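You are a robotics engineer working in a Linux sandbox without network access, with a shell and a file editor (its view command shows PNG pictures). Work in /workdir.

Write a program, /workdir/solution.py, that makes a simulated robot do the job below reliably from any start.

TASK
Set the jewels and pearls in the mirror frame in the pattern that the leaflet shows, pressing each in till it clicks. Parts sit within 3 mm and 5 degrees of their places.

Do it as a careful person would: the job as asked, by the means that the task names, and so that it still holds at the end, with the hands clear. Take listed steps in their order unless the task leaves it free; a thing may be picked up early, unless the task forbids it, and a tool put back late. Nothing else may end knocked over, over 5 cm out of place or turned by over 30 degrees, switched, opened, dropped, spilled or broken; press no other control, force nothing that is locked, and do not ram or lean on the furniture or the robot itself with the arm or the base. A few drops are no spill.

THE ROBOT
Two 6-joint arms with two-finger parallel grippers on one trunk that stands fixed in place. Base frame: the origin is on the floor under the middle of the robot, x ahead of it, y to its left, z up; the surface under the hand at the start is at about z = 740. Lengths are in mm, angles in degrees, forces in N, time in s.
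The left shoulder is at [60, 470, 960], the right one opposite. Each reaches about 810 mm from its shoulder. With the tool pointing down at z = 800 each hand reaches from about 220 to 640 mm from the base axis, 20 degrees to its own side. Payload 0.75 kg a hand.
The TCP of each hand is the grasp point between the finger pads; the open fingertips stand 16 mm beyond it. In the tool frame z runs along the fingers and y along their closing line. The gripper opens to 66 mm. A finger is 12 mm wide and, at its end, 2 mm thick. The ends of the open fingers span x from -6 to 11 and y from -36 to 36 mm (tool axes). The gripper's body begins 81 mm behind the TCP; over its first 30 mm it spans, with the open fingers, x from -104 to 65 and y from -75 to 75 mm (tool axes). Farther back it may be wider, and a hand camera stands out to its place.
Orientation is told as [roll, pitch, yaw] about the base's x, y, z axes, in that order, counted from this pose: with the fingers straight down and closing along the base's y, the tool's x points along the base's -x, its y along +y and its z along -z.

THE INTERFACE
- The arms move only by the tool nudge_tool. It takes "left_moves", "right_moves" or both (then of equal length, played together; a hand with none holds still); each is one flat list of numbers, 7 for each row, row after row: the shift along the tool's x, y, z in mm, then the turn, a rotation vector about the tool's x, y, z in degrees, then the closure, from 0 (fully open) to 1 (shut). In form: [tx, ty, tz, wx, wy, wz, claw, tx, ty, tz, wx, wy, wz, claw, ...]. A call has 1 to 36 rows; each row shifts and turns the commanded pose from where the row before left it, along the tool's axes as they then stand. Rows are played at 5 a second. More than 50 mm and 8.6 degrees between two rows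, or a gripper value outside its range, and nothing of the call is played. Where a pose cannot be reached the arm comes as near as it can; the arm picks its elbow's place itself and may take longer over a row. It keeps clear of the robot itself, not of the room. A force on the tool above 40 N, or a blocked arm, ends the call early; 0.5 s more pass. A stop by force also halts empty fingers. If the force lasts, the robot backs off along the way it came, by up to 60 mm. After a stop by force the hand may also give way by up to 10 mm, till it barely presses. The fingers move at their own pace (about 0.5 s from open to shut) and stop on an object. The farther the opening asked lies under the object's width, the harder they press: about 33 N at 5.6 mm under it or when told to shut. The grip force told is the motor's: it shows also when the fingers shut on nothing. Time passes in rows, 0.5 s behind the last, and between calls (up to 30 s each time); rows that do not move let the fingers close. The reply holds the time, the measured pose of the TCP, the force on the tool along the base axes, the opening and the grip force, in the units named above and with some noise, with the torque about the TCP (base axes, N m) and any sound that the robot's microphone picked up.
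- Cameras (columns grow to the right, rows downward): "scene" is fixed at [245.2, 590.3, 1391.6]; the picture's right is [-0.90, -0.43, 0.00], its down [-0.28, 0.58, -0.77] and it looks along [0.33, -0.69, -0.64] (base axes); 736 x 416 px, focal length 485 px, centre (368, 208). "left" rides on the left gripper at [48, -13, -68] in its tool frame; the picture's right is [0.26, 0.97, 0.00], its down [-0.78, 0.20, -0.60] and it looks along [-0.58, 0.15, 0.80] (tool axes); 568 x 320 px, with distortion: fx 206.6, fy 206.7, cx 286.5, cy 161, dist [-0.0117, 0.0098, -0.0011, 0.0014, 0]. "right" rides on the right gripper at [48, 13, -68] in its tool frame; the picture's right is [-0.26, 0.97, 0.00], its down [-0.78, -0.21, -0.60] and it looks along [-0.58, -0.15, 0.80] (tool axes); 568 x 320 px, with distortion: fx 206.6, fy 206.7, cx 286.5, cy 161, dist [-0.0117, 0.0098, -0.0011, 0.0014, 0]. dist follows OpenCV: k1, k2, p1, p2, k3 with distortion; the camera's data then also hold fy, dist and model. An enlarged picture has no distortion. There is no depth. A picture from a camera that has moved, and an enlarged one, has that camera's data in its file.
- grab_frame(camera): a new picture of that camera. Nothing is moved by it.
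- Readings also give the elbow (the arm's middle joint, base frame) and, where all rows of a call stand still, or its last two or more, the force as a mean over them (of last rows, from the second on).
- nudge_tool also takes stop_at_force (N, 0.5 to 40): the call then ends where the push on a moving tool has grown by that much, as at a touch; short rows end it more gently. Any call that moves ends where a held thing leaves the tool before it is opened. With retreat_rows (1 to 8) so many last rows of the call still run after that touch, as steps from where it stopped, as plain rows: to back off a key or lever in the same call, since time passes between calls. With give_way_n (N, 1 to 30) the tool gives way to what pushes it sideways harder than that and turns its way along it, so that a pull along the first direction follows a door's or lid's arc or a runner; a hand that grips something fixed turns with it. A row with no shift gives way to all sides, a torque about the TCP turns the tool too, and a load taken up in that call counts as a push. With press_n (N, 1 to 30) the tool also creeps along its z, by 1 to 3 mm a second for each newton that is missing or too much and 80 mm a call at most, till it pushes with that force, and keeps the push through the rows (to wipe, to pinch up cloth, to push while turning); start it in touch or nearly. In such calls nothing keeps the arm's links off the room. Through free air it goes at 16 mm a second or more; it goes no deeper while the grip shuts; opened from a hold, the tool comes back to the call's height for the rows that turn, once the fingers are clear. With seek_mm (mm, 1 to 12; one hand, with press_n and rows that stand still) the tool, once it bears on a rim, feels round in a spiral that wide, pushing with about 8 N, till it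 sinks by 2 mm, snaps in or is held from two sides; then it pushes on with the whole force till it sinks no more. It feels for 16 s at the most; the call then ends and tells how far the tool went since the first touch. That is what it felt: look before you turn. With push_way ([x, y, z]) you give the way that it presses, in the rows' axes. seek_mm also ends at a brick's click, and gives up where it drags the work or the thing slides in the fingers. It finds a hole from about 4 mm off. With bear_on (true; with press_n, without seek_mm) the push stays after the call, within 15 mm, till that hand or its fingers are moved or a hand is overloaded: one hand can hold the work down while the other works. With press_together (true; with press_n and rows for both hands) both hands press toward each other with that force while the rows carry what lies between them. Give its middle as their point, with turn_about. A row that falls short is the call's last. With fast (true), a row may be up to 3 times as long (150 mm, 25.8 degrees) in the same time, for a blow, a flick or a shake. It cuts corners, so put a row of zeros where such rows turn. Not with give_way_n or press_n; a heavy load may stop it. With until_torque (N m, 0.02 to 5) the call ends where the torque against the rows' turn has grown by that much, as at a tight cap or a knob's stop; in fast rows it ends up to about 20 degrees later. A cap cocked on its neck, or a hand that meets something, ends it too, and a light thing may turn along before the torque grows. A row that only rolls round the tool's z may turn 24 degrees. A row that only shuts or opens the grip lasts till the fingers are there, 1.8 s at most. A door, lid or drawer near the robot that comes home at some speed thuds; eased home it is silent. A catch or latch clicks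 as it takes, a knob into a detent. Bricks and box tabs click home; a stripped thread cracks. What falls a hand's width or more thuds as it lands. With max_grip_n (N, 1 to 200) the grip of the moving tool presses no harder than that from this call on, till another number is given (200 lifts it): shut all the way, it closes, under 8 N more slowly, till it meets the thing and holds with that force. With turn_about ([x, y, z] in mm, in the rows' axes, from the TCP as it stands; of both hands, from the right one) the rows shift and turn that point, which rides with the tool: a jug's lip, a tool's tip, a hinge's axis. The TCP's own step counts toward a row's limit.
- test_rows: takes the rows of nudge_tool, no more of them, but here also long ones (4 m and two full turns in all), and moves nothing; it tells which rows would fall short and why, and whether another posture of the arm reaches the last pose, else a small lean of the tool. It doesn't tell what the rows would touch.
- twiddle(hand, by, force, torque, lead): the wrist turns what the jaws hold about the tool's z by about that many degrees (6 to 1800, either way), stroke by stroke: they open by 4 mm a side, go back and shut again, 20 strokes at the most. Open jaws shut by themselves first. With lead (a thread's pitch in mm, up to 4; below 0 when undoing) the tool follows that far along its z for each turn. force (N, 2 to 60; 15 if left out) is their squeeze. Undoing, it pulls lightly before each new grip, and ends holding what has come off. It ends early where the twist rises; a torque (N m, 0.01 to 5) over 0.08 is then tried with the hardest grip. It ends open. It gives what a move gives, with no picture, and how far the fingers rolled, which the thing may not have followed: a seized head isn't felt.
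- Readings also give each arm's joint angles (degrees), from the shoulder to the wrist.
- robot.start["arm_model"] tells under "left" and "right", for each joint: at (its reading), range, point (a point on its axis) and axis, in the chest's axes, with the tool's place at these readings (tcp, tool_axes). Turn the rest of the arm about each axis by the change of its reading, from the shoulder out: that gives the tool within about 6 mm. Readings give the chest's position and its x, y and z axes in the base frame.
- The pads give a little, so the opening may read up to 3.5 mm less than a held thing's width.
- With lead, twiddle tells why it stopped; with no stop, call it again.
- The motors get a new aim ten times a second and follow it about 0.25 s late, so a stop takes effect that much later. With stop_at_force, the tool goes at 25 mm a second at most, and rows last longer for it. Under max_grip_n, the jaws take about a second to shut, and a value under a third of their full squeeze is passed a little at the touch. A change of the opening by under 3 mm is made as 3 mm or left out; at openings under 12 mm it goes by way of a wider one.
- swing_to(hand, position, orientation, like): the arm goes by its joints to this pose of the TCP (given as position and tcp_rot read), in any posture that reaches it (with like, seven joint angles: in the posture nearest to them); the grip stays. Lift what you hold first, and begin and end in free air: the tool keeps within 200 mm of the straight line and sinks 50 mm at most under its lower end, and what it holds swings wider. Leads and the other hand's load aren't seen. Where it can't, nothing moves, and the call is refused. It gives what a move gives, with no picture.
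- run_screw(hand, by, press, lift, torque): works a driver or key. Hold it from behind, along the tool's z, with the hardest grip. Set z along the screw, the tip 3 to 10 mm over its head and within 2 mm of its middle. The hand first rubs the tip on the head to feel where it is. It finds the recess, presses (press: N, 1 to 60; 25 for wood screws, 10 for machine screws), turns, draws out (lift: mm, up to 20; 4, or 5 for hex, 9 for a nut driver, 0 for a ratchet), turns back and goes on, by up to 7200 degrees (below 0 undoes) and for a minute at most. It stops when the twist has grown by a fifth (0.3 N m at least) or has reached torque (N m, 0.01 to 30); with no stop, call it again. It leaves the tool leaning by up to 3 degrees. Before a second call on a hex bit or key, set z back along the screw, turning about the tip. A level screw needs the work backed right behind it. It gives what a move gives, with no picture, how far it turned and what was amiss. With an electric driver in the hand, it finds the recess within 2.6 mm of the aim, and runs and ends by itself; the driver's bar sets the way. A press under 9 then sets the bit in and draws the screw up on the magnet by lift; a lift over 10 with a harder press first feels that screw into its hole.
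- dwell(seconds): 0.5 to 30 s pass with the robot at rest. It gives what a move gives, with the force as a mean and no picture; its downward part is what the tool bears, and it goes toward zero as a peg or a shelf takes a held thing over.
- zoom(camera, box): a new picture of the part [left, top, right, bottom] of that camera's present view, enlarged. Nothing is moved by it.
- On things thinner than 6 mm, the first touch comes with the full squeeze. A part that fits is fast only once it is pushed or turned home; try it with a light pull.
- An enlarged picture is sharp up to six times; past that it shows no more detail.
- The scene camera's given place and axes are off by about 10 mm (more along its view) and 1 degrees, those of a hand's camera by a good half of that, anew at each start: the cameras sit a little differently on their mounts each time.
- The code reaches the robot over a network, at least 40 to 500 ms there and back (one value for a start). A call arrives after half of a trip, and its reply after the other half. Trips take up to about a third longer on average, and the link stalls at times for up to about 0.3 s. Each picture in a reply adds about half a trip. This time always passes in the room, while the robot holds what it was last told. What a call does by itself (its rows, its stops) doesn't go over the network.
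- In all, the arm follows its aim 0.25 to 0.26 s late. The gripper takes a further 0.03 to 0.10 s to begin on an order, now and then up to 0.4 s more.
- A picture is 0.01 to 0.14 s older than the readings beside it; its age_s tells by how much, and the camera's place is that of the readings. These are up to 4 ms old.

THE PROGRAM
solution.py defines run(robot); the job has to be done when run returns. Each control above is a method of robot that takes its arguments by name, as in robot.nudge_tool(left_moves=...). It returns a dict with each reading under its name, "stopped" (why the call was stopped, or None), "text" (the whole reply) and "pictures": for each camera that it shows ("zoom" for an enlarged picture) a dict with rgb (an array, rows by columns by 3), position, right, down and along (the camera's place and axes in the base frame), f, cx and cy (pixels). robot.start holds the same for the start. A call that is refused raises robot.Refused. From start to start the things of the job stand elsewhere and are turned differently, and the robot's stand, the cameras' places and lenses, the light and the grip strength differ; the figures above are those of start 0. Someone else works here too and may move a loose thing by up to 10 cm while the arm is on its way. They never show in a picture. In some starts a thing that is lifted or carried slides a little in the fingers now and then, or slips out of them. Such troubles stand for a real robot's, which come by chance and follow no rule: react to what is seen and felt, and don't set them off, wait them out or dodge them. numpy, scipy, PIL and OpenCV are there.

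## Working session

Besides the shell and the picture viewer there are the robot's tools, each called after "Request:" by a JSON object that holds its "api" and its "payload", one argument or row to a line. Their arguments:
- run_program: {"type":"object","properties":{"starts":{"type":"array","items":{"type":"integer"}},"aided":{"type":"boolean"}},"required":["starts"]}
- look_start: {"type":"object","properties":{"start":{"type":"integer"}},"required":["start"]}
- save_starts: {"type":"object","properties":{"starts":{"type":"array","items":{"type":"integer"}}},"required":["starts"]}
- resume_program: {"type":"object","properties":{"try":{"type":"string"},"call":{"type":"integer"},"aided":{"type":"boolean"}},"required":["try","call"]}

Start 0 reads:
time: 0.0
left_position: [303.6, 181.3, 1088.6]
left_tcp_rot: [0.6, 0.6, -0.1]
left_force: [0.3, -0.6, 0.6]
left_moment: [0.04, 0.0, -0.01]
left_grip_width: 66.0
left_gripper_force: 0.1
left_joint angles: [49.8, 4.4, 0.0, 79.1, 0.1, 97.4, 49.6]
left_elbow: [113.1, 406.8, 1254.1]
right_position: [338.4, -92.2, 987.8]
right_tcp_rot: [-0.8, 0.8, 0.2]
right_force: [0.6, 0.9, -0.4]
right_moment: [0.01, -0.03, 0.01]
right_grip_width: 66.0
right_gripper_force: 0.0
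right_joint angles: [53.5, 23.5, 0.0, 71.1, 0.2, 86.5, 53.3]
right_elbow: [164.2, -330.0, 1210.9]
chest position: [-0.1, -0.0, 959.9]
chest axes: [[1.0, 0.0, 0.0], [0.0, 1.0, 0.0], [0.0, 0.0, 1.0]]
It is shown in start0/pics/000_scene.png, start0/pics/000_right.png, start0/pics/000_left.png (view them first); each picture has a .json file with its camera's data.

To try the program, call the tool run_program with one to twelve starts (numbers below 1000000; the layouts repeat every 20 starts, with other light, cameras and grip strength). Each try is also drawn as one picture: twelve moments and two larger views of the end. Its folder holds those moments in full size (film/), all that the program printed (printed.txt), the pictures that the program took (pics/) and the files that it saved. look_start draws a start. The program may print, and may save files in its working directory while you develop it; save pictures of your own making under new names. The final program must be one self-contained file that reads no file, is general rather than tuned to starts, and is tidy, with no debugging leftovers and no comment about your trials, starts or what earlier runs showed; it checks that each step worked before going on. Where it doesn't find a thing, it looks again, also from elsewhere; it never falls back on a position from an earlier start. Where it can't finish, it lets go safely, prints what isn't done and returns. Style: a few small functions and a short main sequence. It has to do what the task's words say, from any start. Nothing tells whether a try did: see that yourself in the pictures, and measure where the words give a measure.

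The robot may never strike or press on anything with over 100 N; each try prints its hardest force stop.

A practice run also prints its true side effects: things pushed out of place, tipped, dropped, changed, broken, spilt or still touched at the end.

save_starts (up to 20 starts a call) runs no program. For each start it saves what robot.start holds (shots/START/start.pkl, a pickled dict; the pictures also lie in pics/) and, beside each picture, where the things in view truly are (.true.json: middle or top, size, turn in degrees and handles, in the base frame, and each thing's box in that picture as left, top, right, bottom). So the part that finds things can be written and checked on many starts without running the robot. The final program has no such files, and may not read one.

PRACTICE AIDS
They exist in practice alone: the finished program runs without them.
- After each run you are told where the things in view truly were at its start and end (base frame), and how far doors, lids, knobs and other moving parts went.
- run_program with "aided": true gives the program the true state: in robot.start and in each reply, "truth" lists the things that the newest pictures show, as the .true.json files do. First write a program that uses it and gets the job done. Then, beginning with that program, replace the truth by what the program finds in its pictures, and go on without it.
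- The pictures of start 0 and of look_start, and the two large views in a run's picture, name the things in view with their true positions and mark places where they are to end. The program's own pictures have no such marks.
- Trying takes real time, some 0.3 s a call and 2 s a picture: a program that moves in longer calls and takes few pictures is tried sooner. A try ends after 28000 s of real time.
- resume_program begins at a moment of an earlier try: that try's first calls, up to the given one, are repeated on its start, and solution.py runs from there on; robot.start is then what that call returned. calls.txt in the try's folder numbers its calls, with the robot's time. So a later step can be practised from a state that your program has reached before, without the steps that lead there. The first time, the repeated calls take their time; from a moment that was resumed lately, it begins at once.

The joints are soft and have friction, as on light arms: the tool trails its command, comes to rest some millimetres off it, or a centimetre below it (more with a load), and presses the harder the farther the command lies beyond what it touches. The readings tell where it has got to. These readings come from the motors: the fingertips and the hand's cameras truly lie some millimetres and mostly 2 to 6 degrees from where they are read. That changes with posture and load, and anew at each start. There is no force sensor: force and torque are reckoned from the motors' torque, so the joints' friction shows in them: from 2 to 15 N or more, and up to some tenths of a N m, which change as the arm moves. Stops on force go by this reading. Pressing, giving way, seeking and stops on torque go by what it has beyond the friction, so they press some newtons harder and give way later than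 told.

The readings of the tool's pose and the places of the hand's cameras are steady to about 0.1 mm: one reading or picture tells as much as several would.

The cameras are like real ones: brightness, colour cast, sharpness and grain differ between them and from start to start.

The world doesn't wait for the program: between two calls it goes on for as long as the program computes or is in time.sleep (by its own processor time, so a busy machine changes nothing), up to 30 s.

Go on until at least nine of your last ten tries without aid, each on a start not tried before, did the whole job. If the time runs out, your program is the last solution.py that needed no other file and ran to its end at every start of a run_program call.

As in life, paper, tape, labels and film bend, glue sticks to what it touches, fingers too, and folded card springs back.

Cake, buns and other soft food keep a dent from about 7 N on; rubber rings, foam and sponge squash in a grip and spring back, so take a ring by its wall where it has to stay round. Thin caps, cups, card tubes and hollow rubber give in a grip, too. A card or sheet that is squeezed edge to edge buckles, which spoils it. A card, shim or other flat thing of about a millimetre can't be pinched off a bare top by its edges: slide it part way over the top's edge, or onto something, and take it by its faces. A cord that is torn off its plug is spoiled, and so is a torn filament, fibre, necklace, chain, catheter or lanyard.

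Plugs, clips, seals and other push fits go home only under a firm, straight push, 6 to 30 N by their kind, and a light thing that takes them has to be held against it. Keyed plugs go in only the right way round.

```bash
cd /workdir; ls -laR . | head -50; cat start0/pics/*.json; nproc; free -g; python3 -V
```

```text
.:
total 16
drwxr-xr-x  4 agent agent 4096 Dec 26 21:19 .
drwxr-xr-x 22 root  root  4096 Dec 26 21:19 ..
drwxr-xr-x  2 agent agent 4096 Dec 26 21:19 pics
drwxr-xr-x  3 agent agent 4096 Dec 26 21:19 start0

./pics:
total 8
drwxr-xr-x 2 agent agent 4096 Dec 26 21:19 .
drwxr-xr-x 4 agent agent 4096 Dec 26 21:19 ..

./start0:
total 12
drwxr-xr-x 3 agent agent 4096 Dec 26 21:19 .
drwxr-xr-x 4 agent agent 4096 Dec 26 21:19 ..
drwxr-xr-x 2 agent agent 4096 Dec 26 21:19 pics

./start0/pics:
total 1056
drwxr-xr-x 2 agent agent   4096 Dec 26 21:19 .
drwxr-xr-x 3 agent agent   4096 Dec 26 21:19 ..
-rw-r--r-- 1 agent agent    275 Jan  1  1970 000_left.json
-rw-r--r-- 1 agent agent 283560 Jan  1  1970 000_left.png
-rw-r--r-- 1 agent agent    277 Jan  1  1970 000_right.json
-rw-r--r-- 1 agent agent 292836 Jan  1  1970 000_right.png
-rw-r--r-- 1 agent agent    195 Jan  1  1970 000_scene.json
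-rw-r--r-- 1 agent agent 475938 Jan  1  1970 000_scene.png
{"position": [256.4, 169.0, 1156.4], "right": [-0.2543, 0.9671, 0.0121], "down": [0.7817, 0.1982, 0.5912], "along": [0.5694, 0.1597, -0.8064], "f": 206.6, "cx": 286.5, "cy": 161.0, "fy": 206.7, "dist": [-0.0117, 0.0098, -0.0011, 0.0014, 0], "model": "radial", "age_s": 0.038}{"position": [291.2, -78.1, 1056.5], "right": [0.2519, 0.9676, -0.0177], "down": [0.7845, -0.1934, 0.5892], "along": [0.5667, -0.1623, -0.8078], "f": 206.6, "cx": 286.5, "cy": 161.0, "fy": 206.7, "dist": [-0.0117, 0.0098, -0.0011, 0.0014, 0], "model": "radial", "age_s": 0.039}{"position": [245.2, 590.3, 1391.6], "right": [-0.9021, -0.4315, 0.0], "down": [-0.2769, 0.5789, -0.767], "along": [0.331, -0.6919, -0.6417], "f": 485.2, "cx": 368.0, "cy": 208.0, "age_s": 0.068}2
               total        used        free      shared  buff/cache   available
Mem:               3           0           3           0           0           3
Swap:              0           0           0
Python 3.13.15
```

View /workdir/start0/pics/000_scene.png

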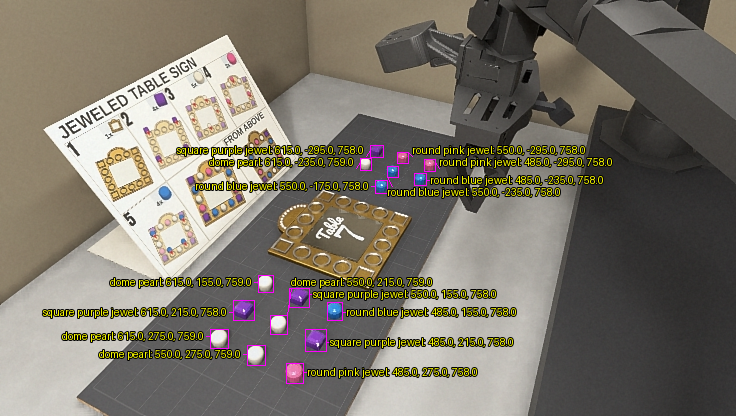

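View /workdir/start0/pics/000_right.png

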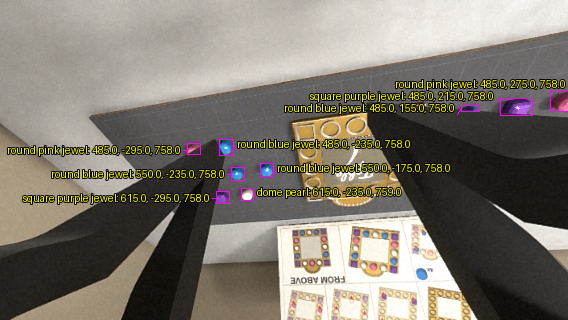

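View /workdir/start0/pics/000_left.png

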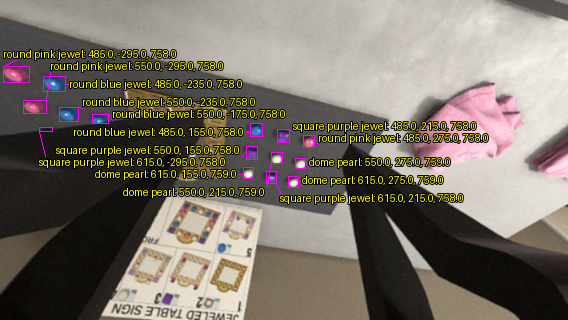

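Request:
{"api": "save_starts", "payload": {
  "starts": [0,1,2,3,4,5,6,7,8,9,10,11,12,13,14,15,16,17,18,19]
}}

```text
shots/0: start.pkl, pics/000_scene.true.json, pics/000_right.true.json, pics/000_left.true.json
shots/1: start.pkl, pics/000_scene.true.json, pics/000_right.true.json, pics/000_left.true.json
shots/2: start.pkl, pics/000_scene.true.json, pics/000_right.true.json, pics/000_left.true.json
shots/3: start.pkl, pics/000_scene.true.json, pics/000_right.true.json, pics/000_left.true.json
shots/4: start.pkl, pics/000_scene.true.json, pics/000_right.true.json, pics/000_left.true.json
shots/5: start.pkl, pics/000_scene.true.json, pics/000_right.true.json, pics/000_left.true.json
shots/6: start.pkl, pics/000_scene.true.json, pics/000_right.true.json, pics/000_left.true.json
shots/7: start.pkl, pics/000_scene.true.json, pics/000_right.true.json, pics/000_left.true.json
shots/8: start.pkl, pics/000_scene.true.json, pics/000_right.true.json, pics/000_left.true.json
shots/9: start.pkl, pics/000_scene.true.json, pics/000_right.true.json, pics/000_left.true.json
shots/10: start.pkl, pics/000_scene.true.json, pics/000_right.true.json, pics/000_left.true.json
shots/11: start.pkl, pics/000_scene.true.json, pics/000_right.true.json, pics/000_left.true.json
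shots/12: start.pkl, pics/000_scene.true.json, pics/000_right.true.json, pics/000_left.true.json
shots/13: start.pkl, pics/000_scene.true.json, pics/000_right.true.json, pics/000_left.true.json
shots/14: start.pkl, pics/000_scene.true.json, pics/000_right.true.json, pics/000_left.true.json
shots/15: start.pkl, pics/000_scene.true.json, pics/000_right.true.json, pics/000_left.true.json
shots/16: start.pkl, pics/000_scene.true.json, pics/000_right.true.json, pics/000_left.true.json
shots/17: start.pkl, pics/000_scene.true.json, pics/000_right.true.json, pics/000_left.true.json
shots/18: start.pkl, pics/000_scene.true.json, pics/000_right.true.json, pics/000_left.true.json
shots/19: start.pkl, pics/000_scene.true.json, pics/000_right.true.json, pics/000_left.true.json
```

Request:
{"api": "look_start", "payload": {
  "start": 1
}}

```text
time: 0.0
left_position: [367.3, 198.0, 991.6]
left_tcp_rot: [0.5, 0.7, -0.1]
left_force: [-0.5, 0.1, -0.6]
left_moment: [0.01, 0.0, 0.02]
left_grip_width: 65.9
left_gripper_force: 0.1
left_joint angles: [41.5, 11.4, 0.0, 88.3, 0.1, 81.1, 41.4]
left_elbow: [148.0, 392.0, 1241.9]
right_position: [327.2, -130.6, 997.4]
right_tcp_rot: [-0.7, 0.5, 0.3]
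right_force: [0.4, -0.3, 0.0]
right_moment: [-0.01, 0.03, -0.01]
right_grip_width: 65.9
right_gripper_force: 0.0
right_joint angles: [51.8, 15.5, 0.0, 81.4, 0.0, 84.1, 51.5]
right_elbow: [145.0, -361.9, 1232.9]
chest position: [-0.1, -0.1, 959.7]
chest axes: [[1.0, 0.0, 0.0], [0.0, 1.0, 0.0], [0.0, 0.0, 1.0]]
pictures: runs/002_start1/pics/000_scene.png, runs/002_start1/pics/000_right.png, runs/002_start1/pics/000_left.png
```

```bash
cd /workdir; ls shots/0 shots/0/pics; cat shots/0/pics/000_scene.true.json; python3 -c "
import pickle
s=pickle.load(open('shots/0/start.pkl','rb'))
for k,v in s.items():
    if k=='pictures':
        for c,p in v.items():
            print(c,{a:(b if a!='rgb' else b.shape) for a,b in p.items()})
    else: print(k,':',v)
"; pip list 2>/dev/null
```

```text
shots/0:
pics
start.pkl

shots/0/pics:
000_left.json
000_left.png
000_left.true.json
000_right.json
000_right.png
000_right.true.json
000_scene.json
000_scene.png
000_scene.true.json
{"time_s": 0.0, "things": [{"name": "square purple jewel", "centre": [485.0, 215.0, 758.0], "size": [23.0, 23.0, 19.0], "yaw": -90.0, "tilt": 0, "foot_top_z": [749.0, 768.0], "box": [305, 329, 326, 351]}, {"name": "dome pearl", "centre": [615.0, -235.0, 759.0], "size": [24.0, 24.0, 21.0], "yaw": -90.0, "tilt": 0, "foot_top_z": [749.0, 770.0], "box": [360, 158, 371, 170]}, {"name": "round pink jewel", "centre": [485.0, 275.0, 758.0], "size": [24.0, 24.0, 19.0], "yaw": -90.0, "tilt": 0, "foot_top_z": [749.0, 768.0], "box": [286, 363, 303, 383]}, {"name": "dome pearl", "centre": [615.0, 275.0, 759.0], "size": [24.0, 24.0, 21.0], "yaw": -90.0, "tilt": 0, "foot_top_z": [749.0, 770.0], "box": [210, 329, 228, 348]}, {"name": "square purple jewel", "centre": [550.0, 155.0, 758.0], "size": [23.0, 23.0, 19.0], "yaw":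 -90.0, "tilt": 0, "foot_top_z": [749.0, 768.0], "box": [289, 288, 309, 307]}, {"name": "round blue jewel", "centre": [550.0, -175.0, 758.0], "size": [24.0, 24.0, 19.0], "yaw": -90.0, "tilt": 0, "foot_top_z": [749.0, 768.0], "box": [375, 180, 387, 193]}, {"name": "round blue jewel", "centre": [485.0, 155.0, 758.0], "size": [24.0, 24.0, 19.0], "yaw": -90.0, "tilt": 0, "foot_top_z": [749.0, 768.0], "box": [327, 302, 342, 320]}, {"name": "dome pearl", "centre": [550.0, 275.0, 759.0], "size": [24.0, 24.0, 21.0], "yaw": -90.0, "tilt": 0, "foot_top_z": [749.0, 770.0], "box": [247, 345, 265, 365]}, {"name": "dome pearl", "centre": [550.0, 215.0, 759.0], "size": [24.0, 24.0, 21.0], "yaw": -90.0, "tilt": 0, "foot_top_z": [749.0, 770.0], "box": [270, 315, 287, 334]}, {"name": "round pink jewel", "centre": [550.0, -295.0, 758.0], "size": [24.0, 24.0, 19.0], "yaw": -90.0, "tilt": 0, "foot_top_z": [749.0, 768.0], "box": [397, 152, 408, 163]}, {"name": "round pink jewel", "centre": [485.0, -295.0, 758.0], "size": [24.0, 24.0, 19.0], "yaw": -90.0, "tilt": 0, "foot_top_z": [749.0, 768.0], "box": [424, 159, 435, 171]}, {"name": "square purple jewel", "centre": [615.0, -295.0, 758.0], "size": [23.0, 23.0, 19.0], "yaw": -90.0, "tilt": 0, "foot_top_z": [749.0, 768.0], "box": [370, 145, 383, 157]}, {"name": "round blue jewel", "centre": [550.0, -235.0, 758.0], "size": [24.0, 24.0, 19.0], "yaw": -90.0, "tilt": 0, "foot_top_z": [749.0, 768.0], "box": [387, 166, 398, 177]}, {"name": "dome pearl", "centre": [615.0, 155.0, 759.0], "size": [24.0, 24.0, 21.0], "yaw": -90.0, "tilt": 0, "foot_top_z": [749.0, 770.0], "box": [258, 275, 273, 292]}, {"name": "round blue jewel", "centre": [485.0, -235.0, 758.0], "size": [24.0, 24.0, 19.0], "yaw": -90.0, "tilt": 0, "foot_top_z": [749.0, 768.0], "box": [414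, 173, 426, 185]}, {"name": "square purple jewel", "centre": [615.0, 215.0, 758.0], "size": [23.0, 23.0, 19.0], "yaw": -90.0, "tilt": 0, "foot_top_z": [749.0, 768.0], "box": [233, 300, 254, 320]}]}stopped : None
text : time: 0.0
left_position: [303.6, 181.3, 1088.6]
left_tcp_rot: [0.6, 0.6, -0.1]
left_force: [0.3, -0.6, 0.6]
left_moment: [0.04, 0.0, -0.01]
left_grip_width: 66.0
left_gripper_force: 0.1
left_joint angles: [49.8, 4.4, 0.0, 79.1, 0.1, 97.4, 49.6]
left_elbow: [113.1, 406.8, 1254.1]
right_position: [338.4, -92.2, 987.8]
right_tcp_rot: [-0.8, 0.8, 0.2]
right_force: [0.6, 0.9, -0.4]
right_moment: [0.01, -0.03, 0.01]
right_grip_width: 66.0
right_gripper_force: 0.0
right_joint angles: [53.5, 23.5, 0.0, 71.1, 0.2, 86.5, 53.3]
right_elbow: [164.2, -330.0, 1210.9]
chest position: [-0.1, -0.0, 959.9]
chest axes: [[1.0, 0.0, 0.0], [0.0, 1.0, 0.0], [0.0, 0.0, 1.0]]
time : 0.0
left_position : [303.6, 181.3, 1088.6]
left_tcp_rot : [0.6, 0.6, -0.1]
left_force : [0.3, -0.6, 0.6]
left_moment : [0.04, 0.0, -0.01]
left_grip_width : 66.0
left_gripper_force : 0.1
left_joint angles : [49.8, 4.4, 0.0, 79.1, 0.1, 97.4, 49.6]
left_elbow : [113.1, 406.8, 1254.1]
right_position : [338.4, -92.2, 987.8]
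right_tcp_rot : [-0.8, 0.8, 0.2]
right_force : [0.6, 0.9, -0.4]
right_moment : [0.01, -0.03, 0.01]
right_grip_width : 66.0
right_gripper_force : 0.0
right_joint angles : [53.5, 23.5, 0.0, 71.1, 0.2, 86.5, 53.3]
right_elbow : [164.2, -330.0, 1210.9]
chest position : [-0.1, -0.0, 959.9]
chest axes : [[1.0, 0.0, 0.0], [0.0, 1.0, 0.0], [0.0, 0.0, 1.0]]
scene {'position': array([ 245.2,  590.3, 1391.6]), 'right': array([-0.9021, -0.4315,  0.    ]), 'down': array([-0.2769,  0.5789, -0.767 ]), 'along': array([ 0.331 , -0.6919, -0.6417]), 'f': 485.2, 'cx': 368.0, 'cy': 208.0, 'age_s': 0.068, 'rgb': (416, 736, 3)}
right {'position': array([ 291.2,  -78.1, 1056.5]), 'right': array([ 0.2519,  0.9676, -0.0177]), 'down': array([ 0.7845, -0.1934,  0.5892]), 'along': array([ 0.5667, -0.1623, -0.8078]), 'f': 206.6, 'cx': 286.5, 'cy': 161.0, 'fy': 206.7, 'dist': array([-0.0117,  0.0098, -0.0011,  0.0014,  0.    ]), 'model': 'radial', 'age_s': 0.039, 'rgb': (320, 568, 3)}
left {'position': array([ 256.4,  169. , 1156.4]), 'right': array([-0.2543,  0.9671,  0.0121]), 'down': array([0.7817, 0.1982, 0.5912]), 'along': array([ 0.5694,  0.1597, -0.8064]), 'f': 206.6, 'cx': 286.5, 'cy': 161.0, 'fy': 206.7, 'dist': array([-0.0117,  0.0098, -0.0011,  0.0014,  0.    ]), 'model': 'radial', 'age_s': 0.038, 'rgb': (320, 568, 3)}
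arm_model : {'left': {'at': [49.83, 4.43, 0.01, 79.07, 0.05, 97.37, 49.64], 'range': [[-175.0, 175.0], [-104.0, 70.0], [0.0, 0.0], [2.0, 178.0], [-175.0, 175.0], [-105.0, 126.0], [-175.0, 175.0]], 'point': [[60.0, 470.0, -48.1], [60.0, 470.0, 0.0], [60.0, 470.0, 0.0], [113.3, 406.9, 294.5], [241.4, 255.0, 317.1], [305.5, 179.1, 328.4], [304.4, 180.3, 223.7]], 'axis': [[0.0, 0.0, -1.0], [0.7642, 0.645, 0.0], [0.0, 0.0, 0.0], [0.7642, 0.645, 0.0], [-0.6409, 0.7593, -0.1132], [0.7642, 0.6449, -0.0009], [0.0105, -0.0111, 0.9999]], 'slides': [False, False, False, False, False, False, False], 'tcp': [303.5, 181.3, 128.7], 'tool_axes': [[-0.9999, 0.0026, 0.0097], [0.0027, 0.9999, 0.011], [-0.0097, 0.0111, -0.9999]]}, 'right': {'at': [53.5, 23.47, 0.0, 71.12, 0.2, 86.51, 53.26], 'range': [[-175.0, 175.0], [-104.0, 70.0], [0.0, 0.0], [2.0, 178.0], [-175.0, 175.0], [-105.0, 126.0], [-175.0, 175.0]], 'point': [[60.0, -470.0, -48.0], [60.0, -470.0, 0.0], [60.0, -470.0, 0.0], [163.6, -330.0, 251.5], [282.1, -169.8, 235.4], [341.4, -89.6, 227.4], [339.9, -91.0, 122.7]], 'axis': [[0.0, 0.0, 1.0], [-0.8039, 0.5948, 0.0], [0.0, 0.0, 0.0], [-0.8039, 0.5948, 0.0], [0.5929, 0.8013, -0.0801], [-0.8037, 0.595, 0.0035], [-0.0143, -0.0134, -0.9998]], 'slides': [False, False, False, False, False, False, False], 'tcp': [338.6, -92.3, 27.7], 'tool_axes': [[-0.9999, -0.0031, 0.0135], [-0.0033, 0.9999, -0.0134], [-0.0135, -0.0134, -0.9998]]}}
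```

```bash
cd /workdir; mkdir -p tmp; python3 -c "
import pickle,numpy as np
from PIL import Image
for g in range(4):
    ims=[pickle.load(open(f'shots/{i}/start.pkl','rb'))['pictures']['scene']['rgb'] for i in range(g*6,min(20,g*6+6))]
    while len(ims)<6: ims.append(ims[0]*0)
    Image.fromarray(np.vstack([np.hstack(ims[i:i+2]) for i in (0,2,4)])).save(f'tmp/sc{g}.png')
"
```

```text
(no output)
```

View /workdir/tmp/sc0.png

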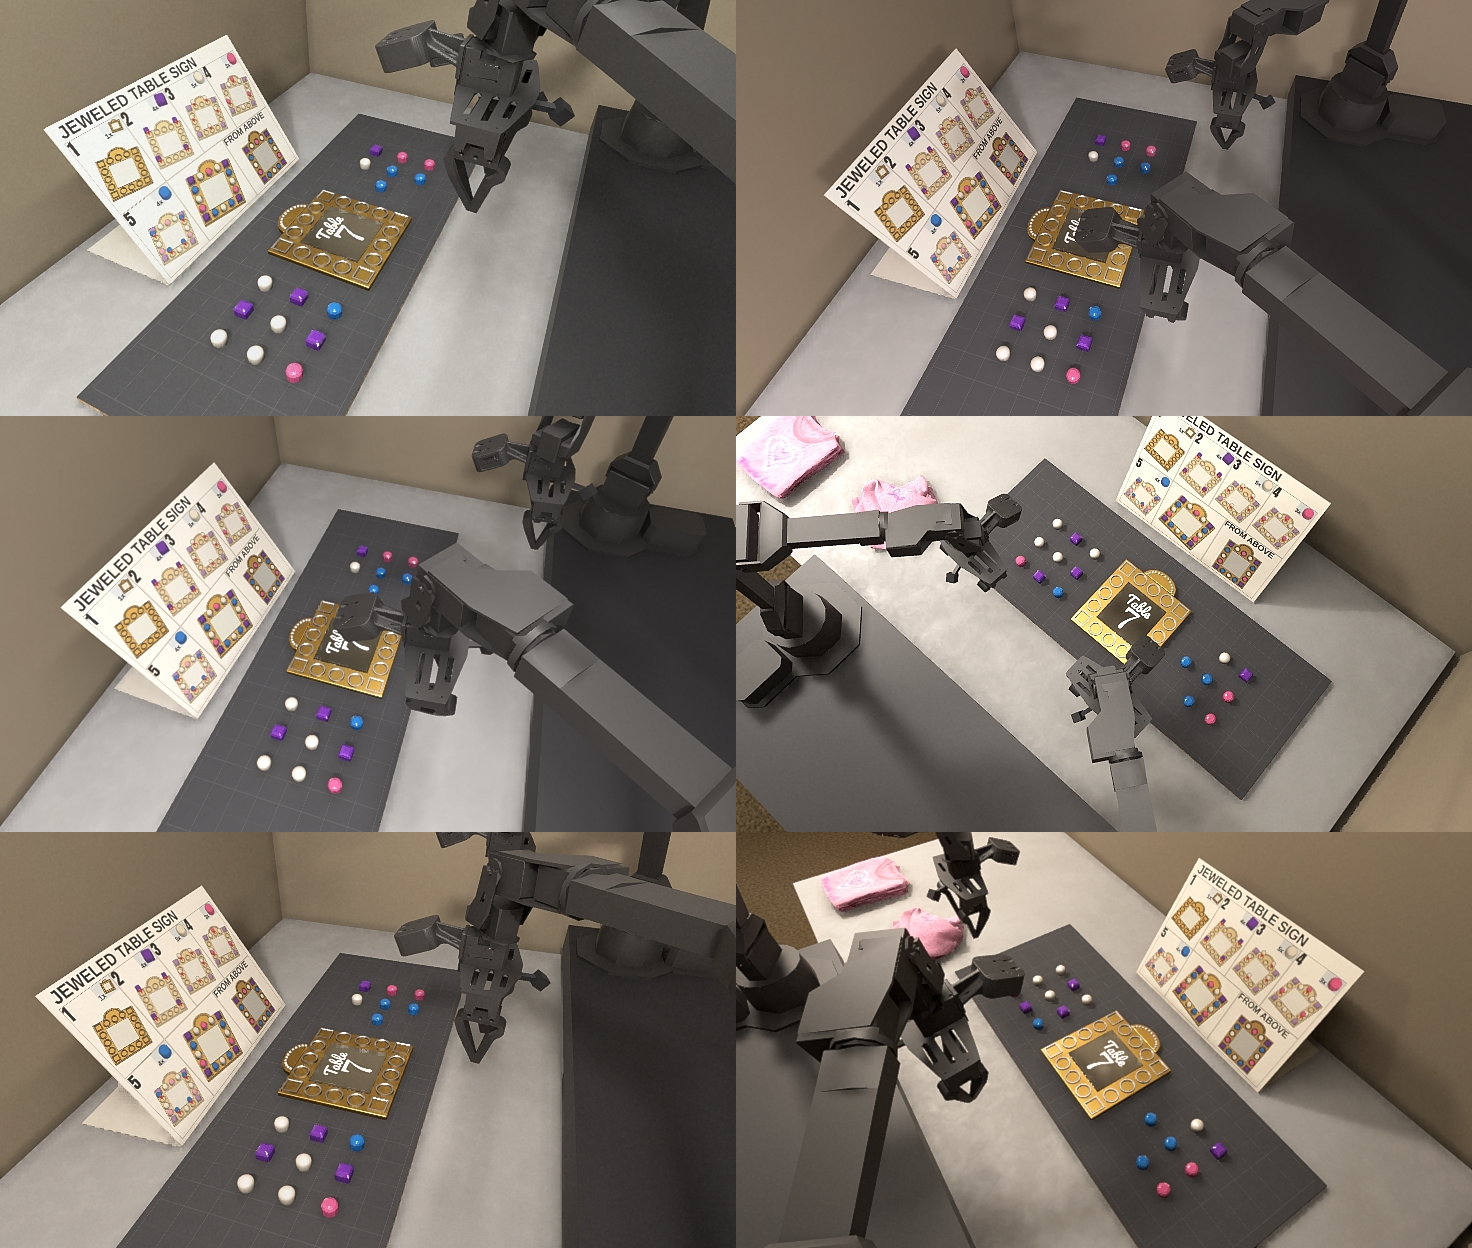

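```bash
cd /workdir; python3 -c "
import pickle,numpy as np,json
for i in range(20):
    s=pickle.load(open(f'shots/{i}/start.pkl','rb'))
    th={}
    for c in ('scene','left','right'):
        for t in json.load(open(f'shots/{i}/pics/000_{c}.true.json'))['things']:
            th[(t['name'],tuple(t['centre']))]=t
    p=s['pictures']['scene']
    print(i,'scene',p['position'],p['f'],p['rgb'].shape,'L',s['left_position'],'R',s['right_position'], s['pictures']['left']['f'],s['pictures']['left']['rgb'].shape,s['pictures']['left']['dist'], s['arm_model']['left']['point'][1],s['chest position'])
    print('   ',len(th),[(k[0].split()[1][:4],*[int(v) for v in k[1]],int(t['yaw'])) for k,t in sorted(th.items())])
"
```

```text
0 scene [ 245.2  590.3 1391.6] 485.2 (416, 736, 3) L [303.6, 181.3, 1088.6] R [338.4, -92.2, 987.8] 206.6 (320, 568, 3) [-0.0117  0.0098 -0.0011  0.0014  0.    ] [60.0, 470.0, 0.0] [-0.1, -0.0, 959.9]
    16 [('pear', 550, 215, 759, -90), ('pear', 550, 275, 759, -90), ('pear', 615, -235, 759, -90), ('pear', 615, 155, 759, -90), ('pear', 615, 275, 759, -90), ('blue', 485, -235, 758, -90), ('blue', 485, 155, 758, -90), ('blue', 550, -235, 758, -90), ('blue', 550, -175, 758, -90), ('pink', 485, -295, 758, -90), ('pink', 485, 275, 758, -90), ('pink', 550, -295, 758, -90), ('purp', 485, 215, 758, -90), ('purp', 550, 155, 758, -90), ('purp', 615, -295, 758, -90), ('purp', 615, 215, 758, -90)]
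1 scene [ 364.2  507.2 1527.1] 445.3 (416, 736, 3) L [367.3, 198.0, 991.6] R [327.2, -130.6, 997.4] 206.6 (320, 568, 3) [-0.0117  0.0098 -0.0011  0.0014  0.    ] [60.0, 470.0, 0.0] [-0.1, -0.1, 959.7]
    16 [('pear', 550, 215, 759, -90), ('pear', 550, 275, 759, -90), ('pear', 615, -235, 759, -90), ('pear', 615, 155, 759, -90), ('pear', 615, 275, 759, -90), ('blue', 485, -235, 758, -90), ('blue', 485, 155, 758, -90), ('blue', 550, -235, 758, -90), ('blue', 550, -175, 758, -90), ('pink', 485, -295, 758, -90), ('pink', 485, 275, 758, -90), ('pink', 550, -295, 758, -90), ('purp', 485, 215, 758, -90), ('purp', 550, 155, 758, -90), ('purp', 615, -295, 758, -90), ('purp', 615, 215, 758, -90)]
2 scene [ 370.3  507.4 1523.5] 444.0 (416, 736, 3) L [365.3, 201.6, 1031.0] R [269.6, -102.6, 1062.8] 206.6 (320, 568, 3) [-0.0117  0.0098 -0.0011  0.0014  0.    ] [60.0, 470.0, 0.0] [-0.1, -0.1, 960.1]
    16 [('pear', 550, 215, 759, -90), ('pear', 550, 275, 759, -90), ('pear', 615, -235, 759, -90), ('pear', 615, 155, 759, -90), ('pear', 615, 275, 759, -90), ('blue', 485, -235, 758, -90), ('blue', 485, 155, 758, -90), ('blue', 550, -235, 758, -90), ('blue', 550, -175, 758, -90), ('pink', 485, -295, 758, -90), ('pink', 485, 275, 758, -90), ('pink', 550, -295, 758, -90), ('purp', 485, 215, 758, -90), ('purp', 550, 155, 758, -90), ('purp', 615, -295, 758, -90), ('purp', 615, 215, 758, -90)]
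3 scene [ 189.3 -232.3 2013. ] 571.5 (416, 736, 3) L [357.7, 216.2, 1020.6] R [326.2, -134.9, 1020.0] 206.6 (320, 568, 3) [-0.0117  0.0098 -0.0011  0.0014  0.    ] [60.0, 470.0, 0.0] [-0.1, 0.1, 960.0]
    16 [('pear', 550, 215, 759, -90), ('pear', 550, 275, 759, -90), ('pear', 615, -235, 759, -90), ('pear', 615, 155, 759, -90), ('pear', 615, 275, 759, -90), ('blue', 485, -235, 758, -90), ('blue', 485, 155, 758, -90), ('blue', 550, -235, 758, -90), ('blue', 550, -175, 758, -90), ('pink', 485, -295, 758, -90), ('pink', 485, 275, 758, -90), ('pink', 550, -295, 758, -90), ('purp', 485, 215, 758, -90), ('purp', 550, 155, 758, -90), ('purp', 615, -295, 758, -90), ('purp', 615, 215, 758, -90)]
4 scene [ 311.   635.3 1360.5] 482.4 (416, 736, 3) L [325.6, 136.1, 991.2] R [327.3, -130.5, 1043.1] 206.6 (320, 568, 3) [-0.0117  0.0098 -0.0011  0.0014  0.    ] [60.0, 470.0, 0.0] [0.1, -0.1, 960.0]
    16 [('pear', 550, 215, 759, -90), ('pear', 550, 275, 759, -90), ('pear', 615, -235, 759, -90), ('pear', 615, 155, 759, -90), ('pear', 615, 275, 759, -90), ('blue', 485, -235, 758, -90), ('blue', 485, 155, 758, -90), ('blue', 550, -235, 758, -90), ('blue', 550, -175, 758, -90), ('pink', 485, -295, 758, -90), ('pink', 485, 275, 758, -90), ('pink', 550, -295, 758, -90), ('purp', 485, 215, 758, -90), ('purp', 550, 155, 758, -90), ('purp', 615, -295, 758, -90), ('purp', 615, 215, 758, -90)]
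5 scene [ 255.5 -453.4 1544.8] 440.6 (416, 736, 3) L [426.8, 263.3, 994.7] R [269.4, -103.7, 1062.9] 206.6 (320, 568, 3) [-0.0117  0.0098 -0.0011  0.0014  0.    ] [60.0, 470.0, 0.0] [-0.1, 0.1, 960.0]
    16 [('pear', 550, 215, 759, -90), ('pear', 550, 275, 759, -90), ('pear', 615, -235, 759, -90), ('pear', 615, 155, 759, -90), ('pear', 615, 275, 759, -90), ('blue', 485, -235, 758, -90), ('blue', 485, 155, 758, -90), ('blue', 550, -235, 758, -90), ('blue', 550, -175, 758, -90), ('pink', 485, -295, 758, -90), ('pink', 485, 275, 758, -90), ('pink', 550, -295, 758, -90), ('purp', 485, 215, 758, -90), ('purp', 550, 155, 758, -90), ('purp', 615, -295, 758, -90), ('purp', 615, 215, 758, -90)]
6 scene [ 318.1  670.1 1308. ] 497.9 (416, 736, 3) L [379.6, 173.8, 981.5] R [281.2, -66.5, 1082.7] 206.6 (320, 568, 3) [-0.0117  0.0098 -0.0011  0.0014  0.    ] [60.0, 470.0, 0.0] [-0.1, -0.1, 959.8]
    16 [('pear', 550, 215, 759, -90), ('pear', 550, 275, 759, -90), ('pear', 615, -235, 759, -90), ('pear', 615, 155, 759, -90), ('pear', 615, 275, 759, -90), ('fram', 571, -10, 756, -90), ('blue', 485, -235, 758, -90), ('blue', 485, 155, 758, -90), ('blue', 550, -235, 758, -90), ('blue', 550, -175, 758, -90), ('pink', 485, 275, 758, -90), ('pink', 550, -295, 758, -90), ('purp', 485, 215, 758, -90), ('purp', 550, 155, 758, -90), ('purp', 615, -295, 758, -90), ('purp', 615, 215, 758, -90)]
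7 scene [  64.2  725.2 1699.7] 571.5 (416, 736, 3) L [429.6, 277.5, 986.3] R [338.1, -99.6, 1027.0] 206.6 (320, 568, 3) [-0.0117  0.0098 -0.0011  0.0014  0.    ] [60.0, 470.0, 0.0] [0.0, -0.1, 960.0]
    16 [('pear', 550, 215, 759, -90), ('pear', 550, 275, 759, -90), ('pear', 615, -235, 759, -90), ('pear', 615, 275, 759, -90), ('fram', 571, -10, 756, -90), ('blue', 485, -235, 758, -90), ('blue', 485, 155, 758, -90), ('blue', 550, -235, 758, -90), ('blue', 550, -175, 758, -90), ('pink', 485, -295, 758, -90), ('pink', 485, 275, 758, -90), ('pink', 550, -295, 758, -90), ('purp', 485, 215, 758, -90), ('purp', 550, 155, 758, -90), ('purp', 615, -295, 758, -90), ('purp', 615, 215, 758, -90)]
8 scene [ 365.7  428.1 1585.2] 442.1 (416, 736, 3) L [368.0, 196.5, 1011.8] R [277.3, -78.8, 1064.5] 206.6 (320, 568, 3) [-0.0117  0.0098 -0.0011  0.0014  0.    ] [60.0, 470.0, 0.0] [0.0, 0.1, 959.9]
    16 [('pear', 550, 215, 759, -90), ('pear', 550, 275, 759, -90), ('pear', 615, -235, 759, -90), ('pear', 615, 155, 759, -90), ('pear', 615, 275, 759, -90), ('blue', 485, -235, 758, -90), ('blue', 485, 155, 758, -90), ('blue', 550, -235, 758, -90), ('blue', 550, -175, 758, -90), ('pink', 485, -295, 758, -90), ('pink', 485, 275, 758, -90), ('pink', 550, -295, 758, -90), ('purp', 485, 215, 758, -90), ('purp', 550, 155, 758, -90), ('purp', 615, -295, 758, -90), ('purp', 615, 215, 758, -90)]
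9 scene [ 264.   649.7 1310.6] 502.6 (416, 736, 3) L [325.5, 136.2, 1016.2] R [329.2, -124.9, 1024.5] 206.6 (320, 568, 3) [-0.0117  0.0098 -0.0011  0.0014  0.    ] [60.0, 470.0, 0.0] [0.1, -0.1, 960.0]
    16 [('pear', 550, 215, 759, -90), ('pear', 550, 275, 759, -90), ('pear', 615, -235, 759, -90), ('pear', 615, 155, 759, -90), ('pear', 615, 275, 759, -90), ('blue', 485, -235, 758, -90), ('blue', 485, 155, 758, -90), ('blue', 550, -235, 758, -90), ('blue', 550, -175, 758, -90), ('pink', 485, -295, 758, -90), ('pink', 485, 275, 758, -90), ('pink', 550, -295, 758, -90), ('purp', 485, 215, 758, -90), ('purp', 550, 155, 758, -90), ('purp', 615, -295, 758, -90), ('purp', 615, 215, 758, -90)]
10 scene [ 161.8  769.1 1695.6] 571.5 (416, 736, 3) L [304.4, 738.8, 1061.2] R [342.4, -85.3, 1022.5] 206.6 (320, 568, 3) [-0.0117  0.0098 -0.0011  0.0014  0.    ] [60.0, 470.0, 0.0] [0.2, 0.0, 960.0]
    16 [('pear', 550, 215, 759, -90), ('pear', 550, 275, 759, -90), ('pear', 615, -235, 759, -90), ('pear', 615, 155, 759, -90), ('pear', 615, 275, 759, -90), ('blue', 485, -235, 758, -90), ('blue', 485, 155, 758, -90), ('blue', 550, -235, 758, -90), ('blue', 550, -175, 758, -90), ('pink', 485, -295, 758, -90), ('pink', 485, 275, 758, -90), ('pink', 550, -295, 758, -90), ('purp', 485, 215, 758, -90), ('purp', 550, 155, 758, -90), ('purp', 615, -295, 758, -90), ('purp', 615, 215, 758, -90)]
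11 scene [  88.  -221.7 1726.2] 545.9 (416, 736, 3) L [303.4, 737.5, 1002.5] R [274.5, -89.4, 1076.6] 206.6 (320, 568, 3) [-0.0117  0.0098 -0.0011  0.0014  0.    ] [60.0, 470.0, 0.0] [0.0, -0.1, 960.1]
    16 [('pear', 550, 215, 759, -90), ('pear', 550, 275, 759, -90), ('pear', 615, -235, 759, -90), ('pear', 615, 155, 759, -90), ('pear', 615, 275, 759, -90), ('blue', 485, -235, 758, -90), ('blue', 485, 155, 758, -90), ('blue', 550, -235, 758, -90), ('blue', 550, -175, 758, -90), ('pink', 485, -295, 758, -90), ('pink', 485, 275, 758, -90), ('pink', 550, -295, 758, -90), ('purp', 485, 215, 758, -90), ('purp', 550, 155, 758, -90), ('purp', 615, -295, 758, -90), ('purp', 615, 215, 758, -90)]
12 scene [ 233.1  567.2 1415. ] 487.8 (416, 736, 3) L [322.4, 144.9, 1063.7] R [278.6, -75.3, 1060.8] 206.6 (320, 568, 3) [-0.0117  0.0098 -0.0011  0.0014  0.    ] [60.0, 470.0, 0.0] [0.1, -0.0, 960.2]
    16 [('pear', 550, 215, 759, -90), ('pear', 550, 275, 759, -90), ('pear', 615, -235, 759, -90), ('pear', 615, 155, 759, -90), ('pear', 615, 275, 759, -90), ('blue', 485, -235, 758, -90), ('blue', 485, 155, 758, -90), ('blue', 550, -235, 758, -90), ('blue', 550, -175, 758, -90), ('pink', 485, -295, 758, -90), ('pink', 485, 275, 758, -90), ('pink', 550, -295, 758, -90), ('purp', 485, 215, 758, -90), ('purp', 550, 155, 758, -90), ('purp', 615, -295, 758, -90), ('purp', 615, 215, 758, -90)]
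13 scene [ 255.3  593.2 1395. ] 483.7 (416, 736, 3) L [317.8, 154.9, 1030.7] R [336.6, -105.9, 1018.5] 206.6 (320, 568, 3) [-0.0117  0.0098 -0.0011  0.0014  0.    ] [60.0, 470.0, 0.0] [0.0, 0.2, 959.9]
    16 [('pear', 550, 215, 759, -90), ('pear', 550, 275, 759, -90), ('pear', 615, -235, 759, -90), ('pear', 615, 155, 759, -90), ('pear', 615, 275, 759, -90), ('blue', 485, -235, 758, -90), ('blue', 485, 155, 758, -90), ('blue', 550, -235, 758, -90), ('blue', 550, -175, 758, -90), ('pink', 485, -295, 758, -90), ('pink', 485, 275, 758, -90), ('pink', 550, -295, 758, -90), ('purp', 485, 215, 758, -90), ('purp', 550, 155, 758, -90), ('purp', 615, -295, 758, -90), ('purp', 615, 215, 758, -90)]
14 scene [  93.5  419.4 1469. ] 527.3 (416, 736, 3) L [371.1, 189.9, 993.6] R [339.7, -92.6, 984.5] 206.6 (320, 568, 3) [-0.0117  0.0098 -0.0011  0.0014  0.    ] [60.0, 470.0, 0.0] [-0.2, 0.0, 959.9]
    16 [('pear', 550, 215, 759, -90), ('pear', 550, 275, 759, -90), ('pear', 615, -235, 759, -90), ('pear', 615, 155, 759, -90), ('pear', 615, 275, 759, -90), ('blue', 485, -235, 758, -90), ('blue', 485, 155, 758, -90), ('blue', 550, -235, 758, -90), ('blue', 550, -175, 758, -90), ('pink', 485, -295, 758, -90), ('pink', 485, 275, 758, -90), ('pink', 550, -295, 758, -90), ('purp', 485, 215, 758, -90), ('purp', 550, 155, 758, -90), ('purp', 615, -295, 758, -90), ('purp', 615, 215, 758, -90)]
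15 scene [ 312.4  669.4 1332.6] 517.8 (416, 736, 3) L [358.4, 215.5, 1062.3] R [277.1, -79.1, 1066.5] 206.6 (320, 568, 3) [-0.0117  0.0098 -0.0011  0.0014  0.    ] [60.0, 470.0, 0.0] [0.1, -0.0, 960.0]
    16 [('pear', 550, 215, 759, -90), ('pear', 550, 275, 759, -90), ('pear', 615, -235, 759, -90), ('pear', 615, 155, 759, -90), ('pear', 615, 275, 759, -90), ('blue', 485, -235, 758, -90), ('blue', 485, 155, 758, -90), ('blue', 550, -235, 758, -90), ('blue', 550, -175, 758, -90), ('pink', 485, -295, 758, -90), ('pink', 485, 275, 758, -90), ('pink', 550, -295, 758, -90), ('purp', 485, 215, 758, -90), ('purp', 550, 155, 758, -90), ('purp', 615, -295, 758, -90), ('purp', 615, 215, 758, -90)]
16 scene [ 307.7  610.4 1391. ] 472.8 (416, 736, 3) L [299.9, 188.2, 1085.3] R [333.1, -113.8, 989.4] 206.6 (320, 568, 3) [-0.0117  0.0098 -0.0011  0.0014  0.    ] [60.0, 470.0, 0.0] [-0.1, 0.0, 960.0]
    16 [('pear', 550, 215, 759, -90), ('pear', 550, 275, 759, -90), ('pear', 615, -235, 759, -90), ('pear', 615, 155, 759, -90), ('pear', 615, 275, 759, -90), ('blue', 485, -235, 758, -90), ('blue', 485, 155, 758, -90), ('blue', 550, -235, 758, -90), ('blue', 550, -175, 758, -90), ('pink', 485, -295, 758, -90), ('pink', 485, 275, 758, -90), ('pink', 550, -295, 758, -90), ('purp', 485, 215, 758, -90), ('purp', 550, 155, 758, -90), ('purp', 615, -295, 758, -90), ('purp', 615, 215, 758, -90)]
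17 scene [ 138.3  658.2 1793.1] 571.5 (416, 736, 3) L [353.6, 222.0, 1029.5] R [340.1, -93.1, 1025.0] 206.6 (320, 568, 3) [-0.0117  0.0098 -0.0011  0.0014  0.    ] [60.0, 470.0, 0.0] [-0.1, -0.1, 960.0]
    16 [('pear', 550, 215, 759, -90), ('pear', 550, 275, 759, -90), ('pear', 615, -235, 759, -90), ('pear', 615, 155, 759, -90), ('pear', 615, 275, 759, -90), ('blue', 485, -235, 758, -90), ('blue', 485, 155, 758, -90), ('blue', 550, -235, 758, -90), ('blue', 550, -175, 758, -90), ('pink', 485, -295, 758, -90), ('pink', 485, 275, 758, -90), ('pink', 550, -295, 758, -90), ('purp', 485, 215, 758, -90), ('purp', 550, 155, 758, -90), ('purp', 615, -295, 758, -90), ('purp', 615, 215, 758, -90)]
18 scene [ 285.1  644.8 1332.5] 493.7 (416, 736, 3) L [316.9, 156.0, 1047.2] R [336.5, -103.5, 1025.7] 206.6 (320, 568, 3) [-0.0117  0.0098 -0.0011  0.0014  0.    ] [60.0, 470.0, 0.0] [0.1, 0.0, 959.9]
    16 [('pear', 550, 215, 759, -90), ('pear', 550, 275, 759, -90), ('pear', 615, -235, 759, -90), ('pear', 615, 155, 759, -90), ('pear', 615, 275, 759, -90), ('blue', 485, -235, 758, -90), ('blue', 485, 155, 758, -90), ('blue', 550, -235, 758, -90), ('blue', 550, -175, 758, -90), ('pink', 485, -295, 758, -90), ('pink', 485, 275, 758, -90), ('pink', 550, -295, 758, -90), ('purp', 485, 215, 758, -90), ('purp', 550, 155, 758, -90), ('purp', 615, -295, 758, -90), ('purp', 615, 215, 758, -90)]
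19 scene [ 349.8 -484.2 1554.6] 439.3 (416, 736, 3) L [472.6, 312.2, 982.7] R [329.0, -126.3, 1000.8] 206.6 (320, 568, 3) [-0.0117  0.0098 -0.0011  0.0014  0.    ] [60.0, 470.0, 0.0] [-0.3, -0.1, 960.0]
    16 [('pear', 550, 215, 759, -90), ('pear', 550, 275, 759, -90), ('pear', 615, -235, 759, -90), ('pear', 615, 155, 759, -90), ('pear', 615, 275, 759, -90), ('blue', 485, -235, 758, -90), ('blue', 485, 155, 758, -90), ('blue', 550, -235, 758, -90), ('blue', 550, -175, 758, -90), ('pink', 485, -295, 758, -90), ('pink', 485, 275, 758, -90), ('pink', 550, -295, 758, -90), ('purp', 485, 215, 758, -90), ('purp', 550, 155, 758, -90), ('purp', 615, -295, 758, -90), ('purp', 615, 215, 758, -90)]
```

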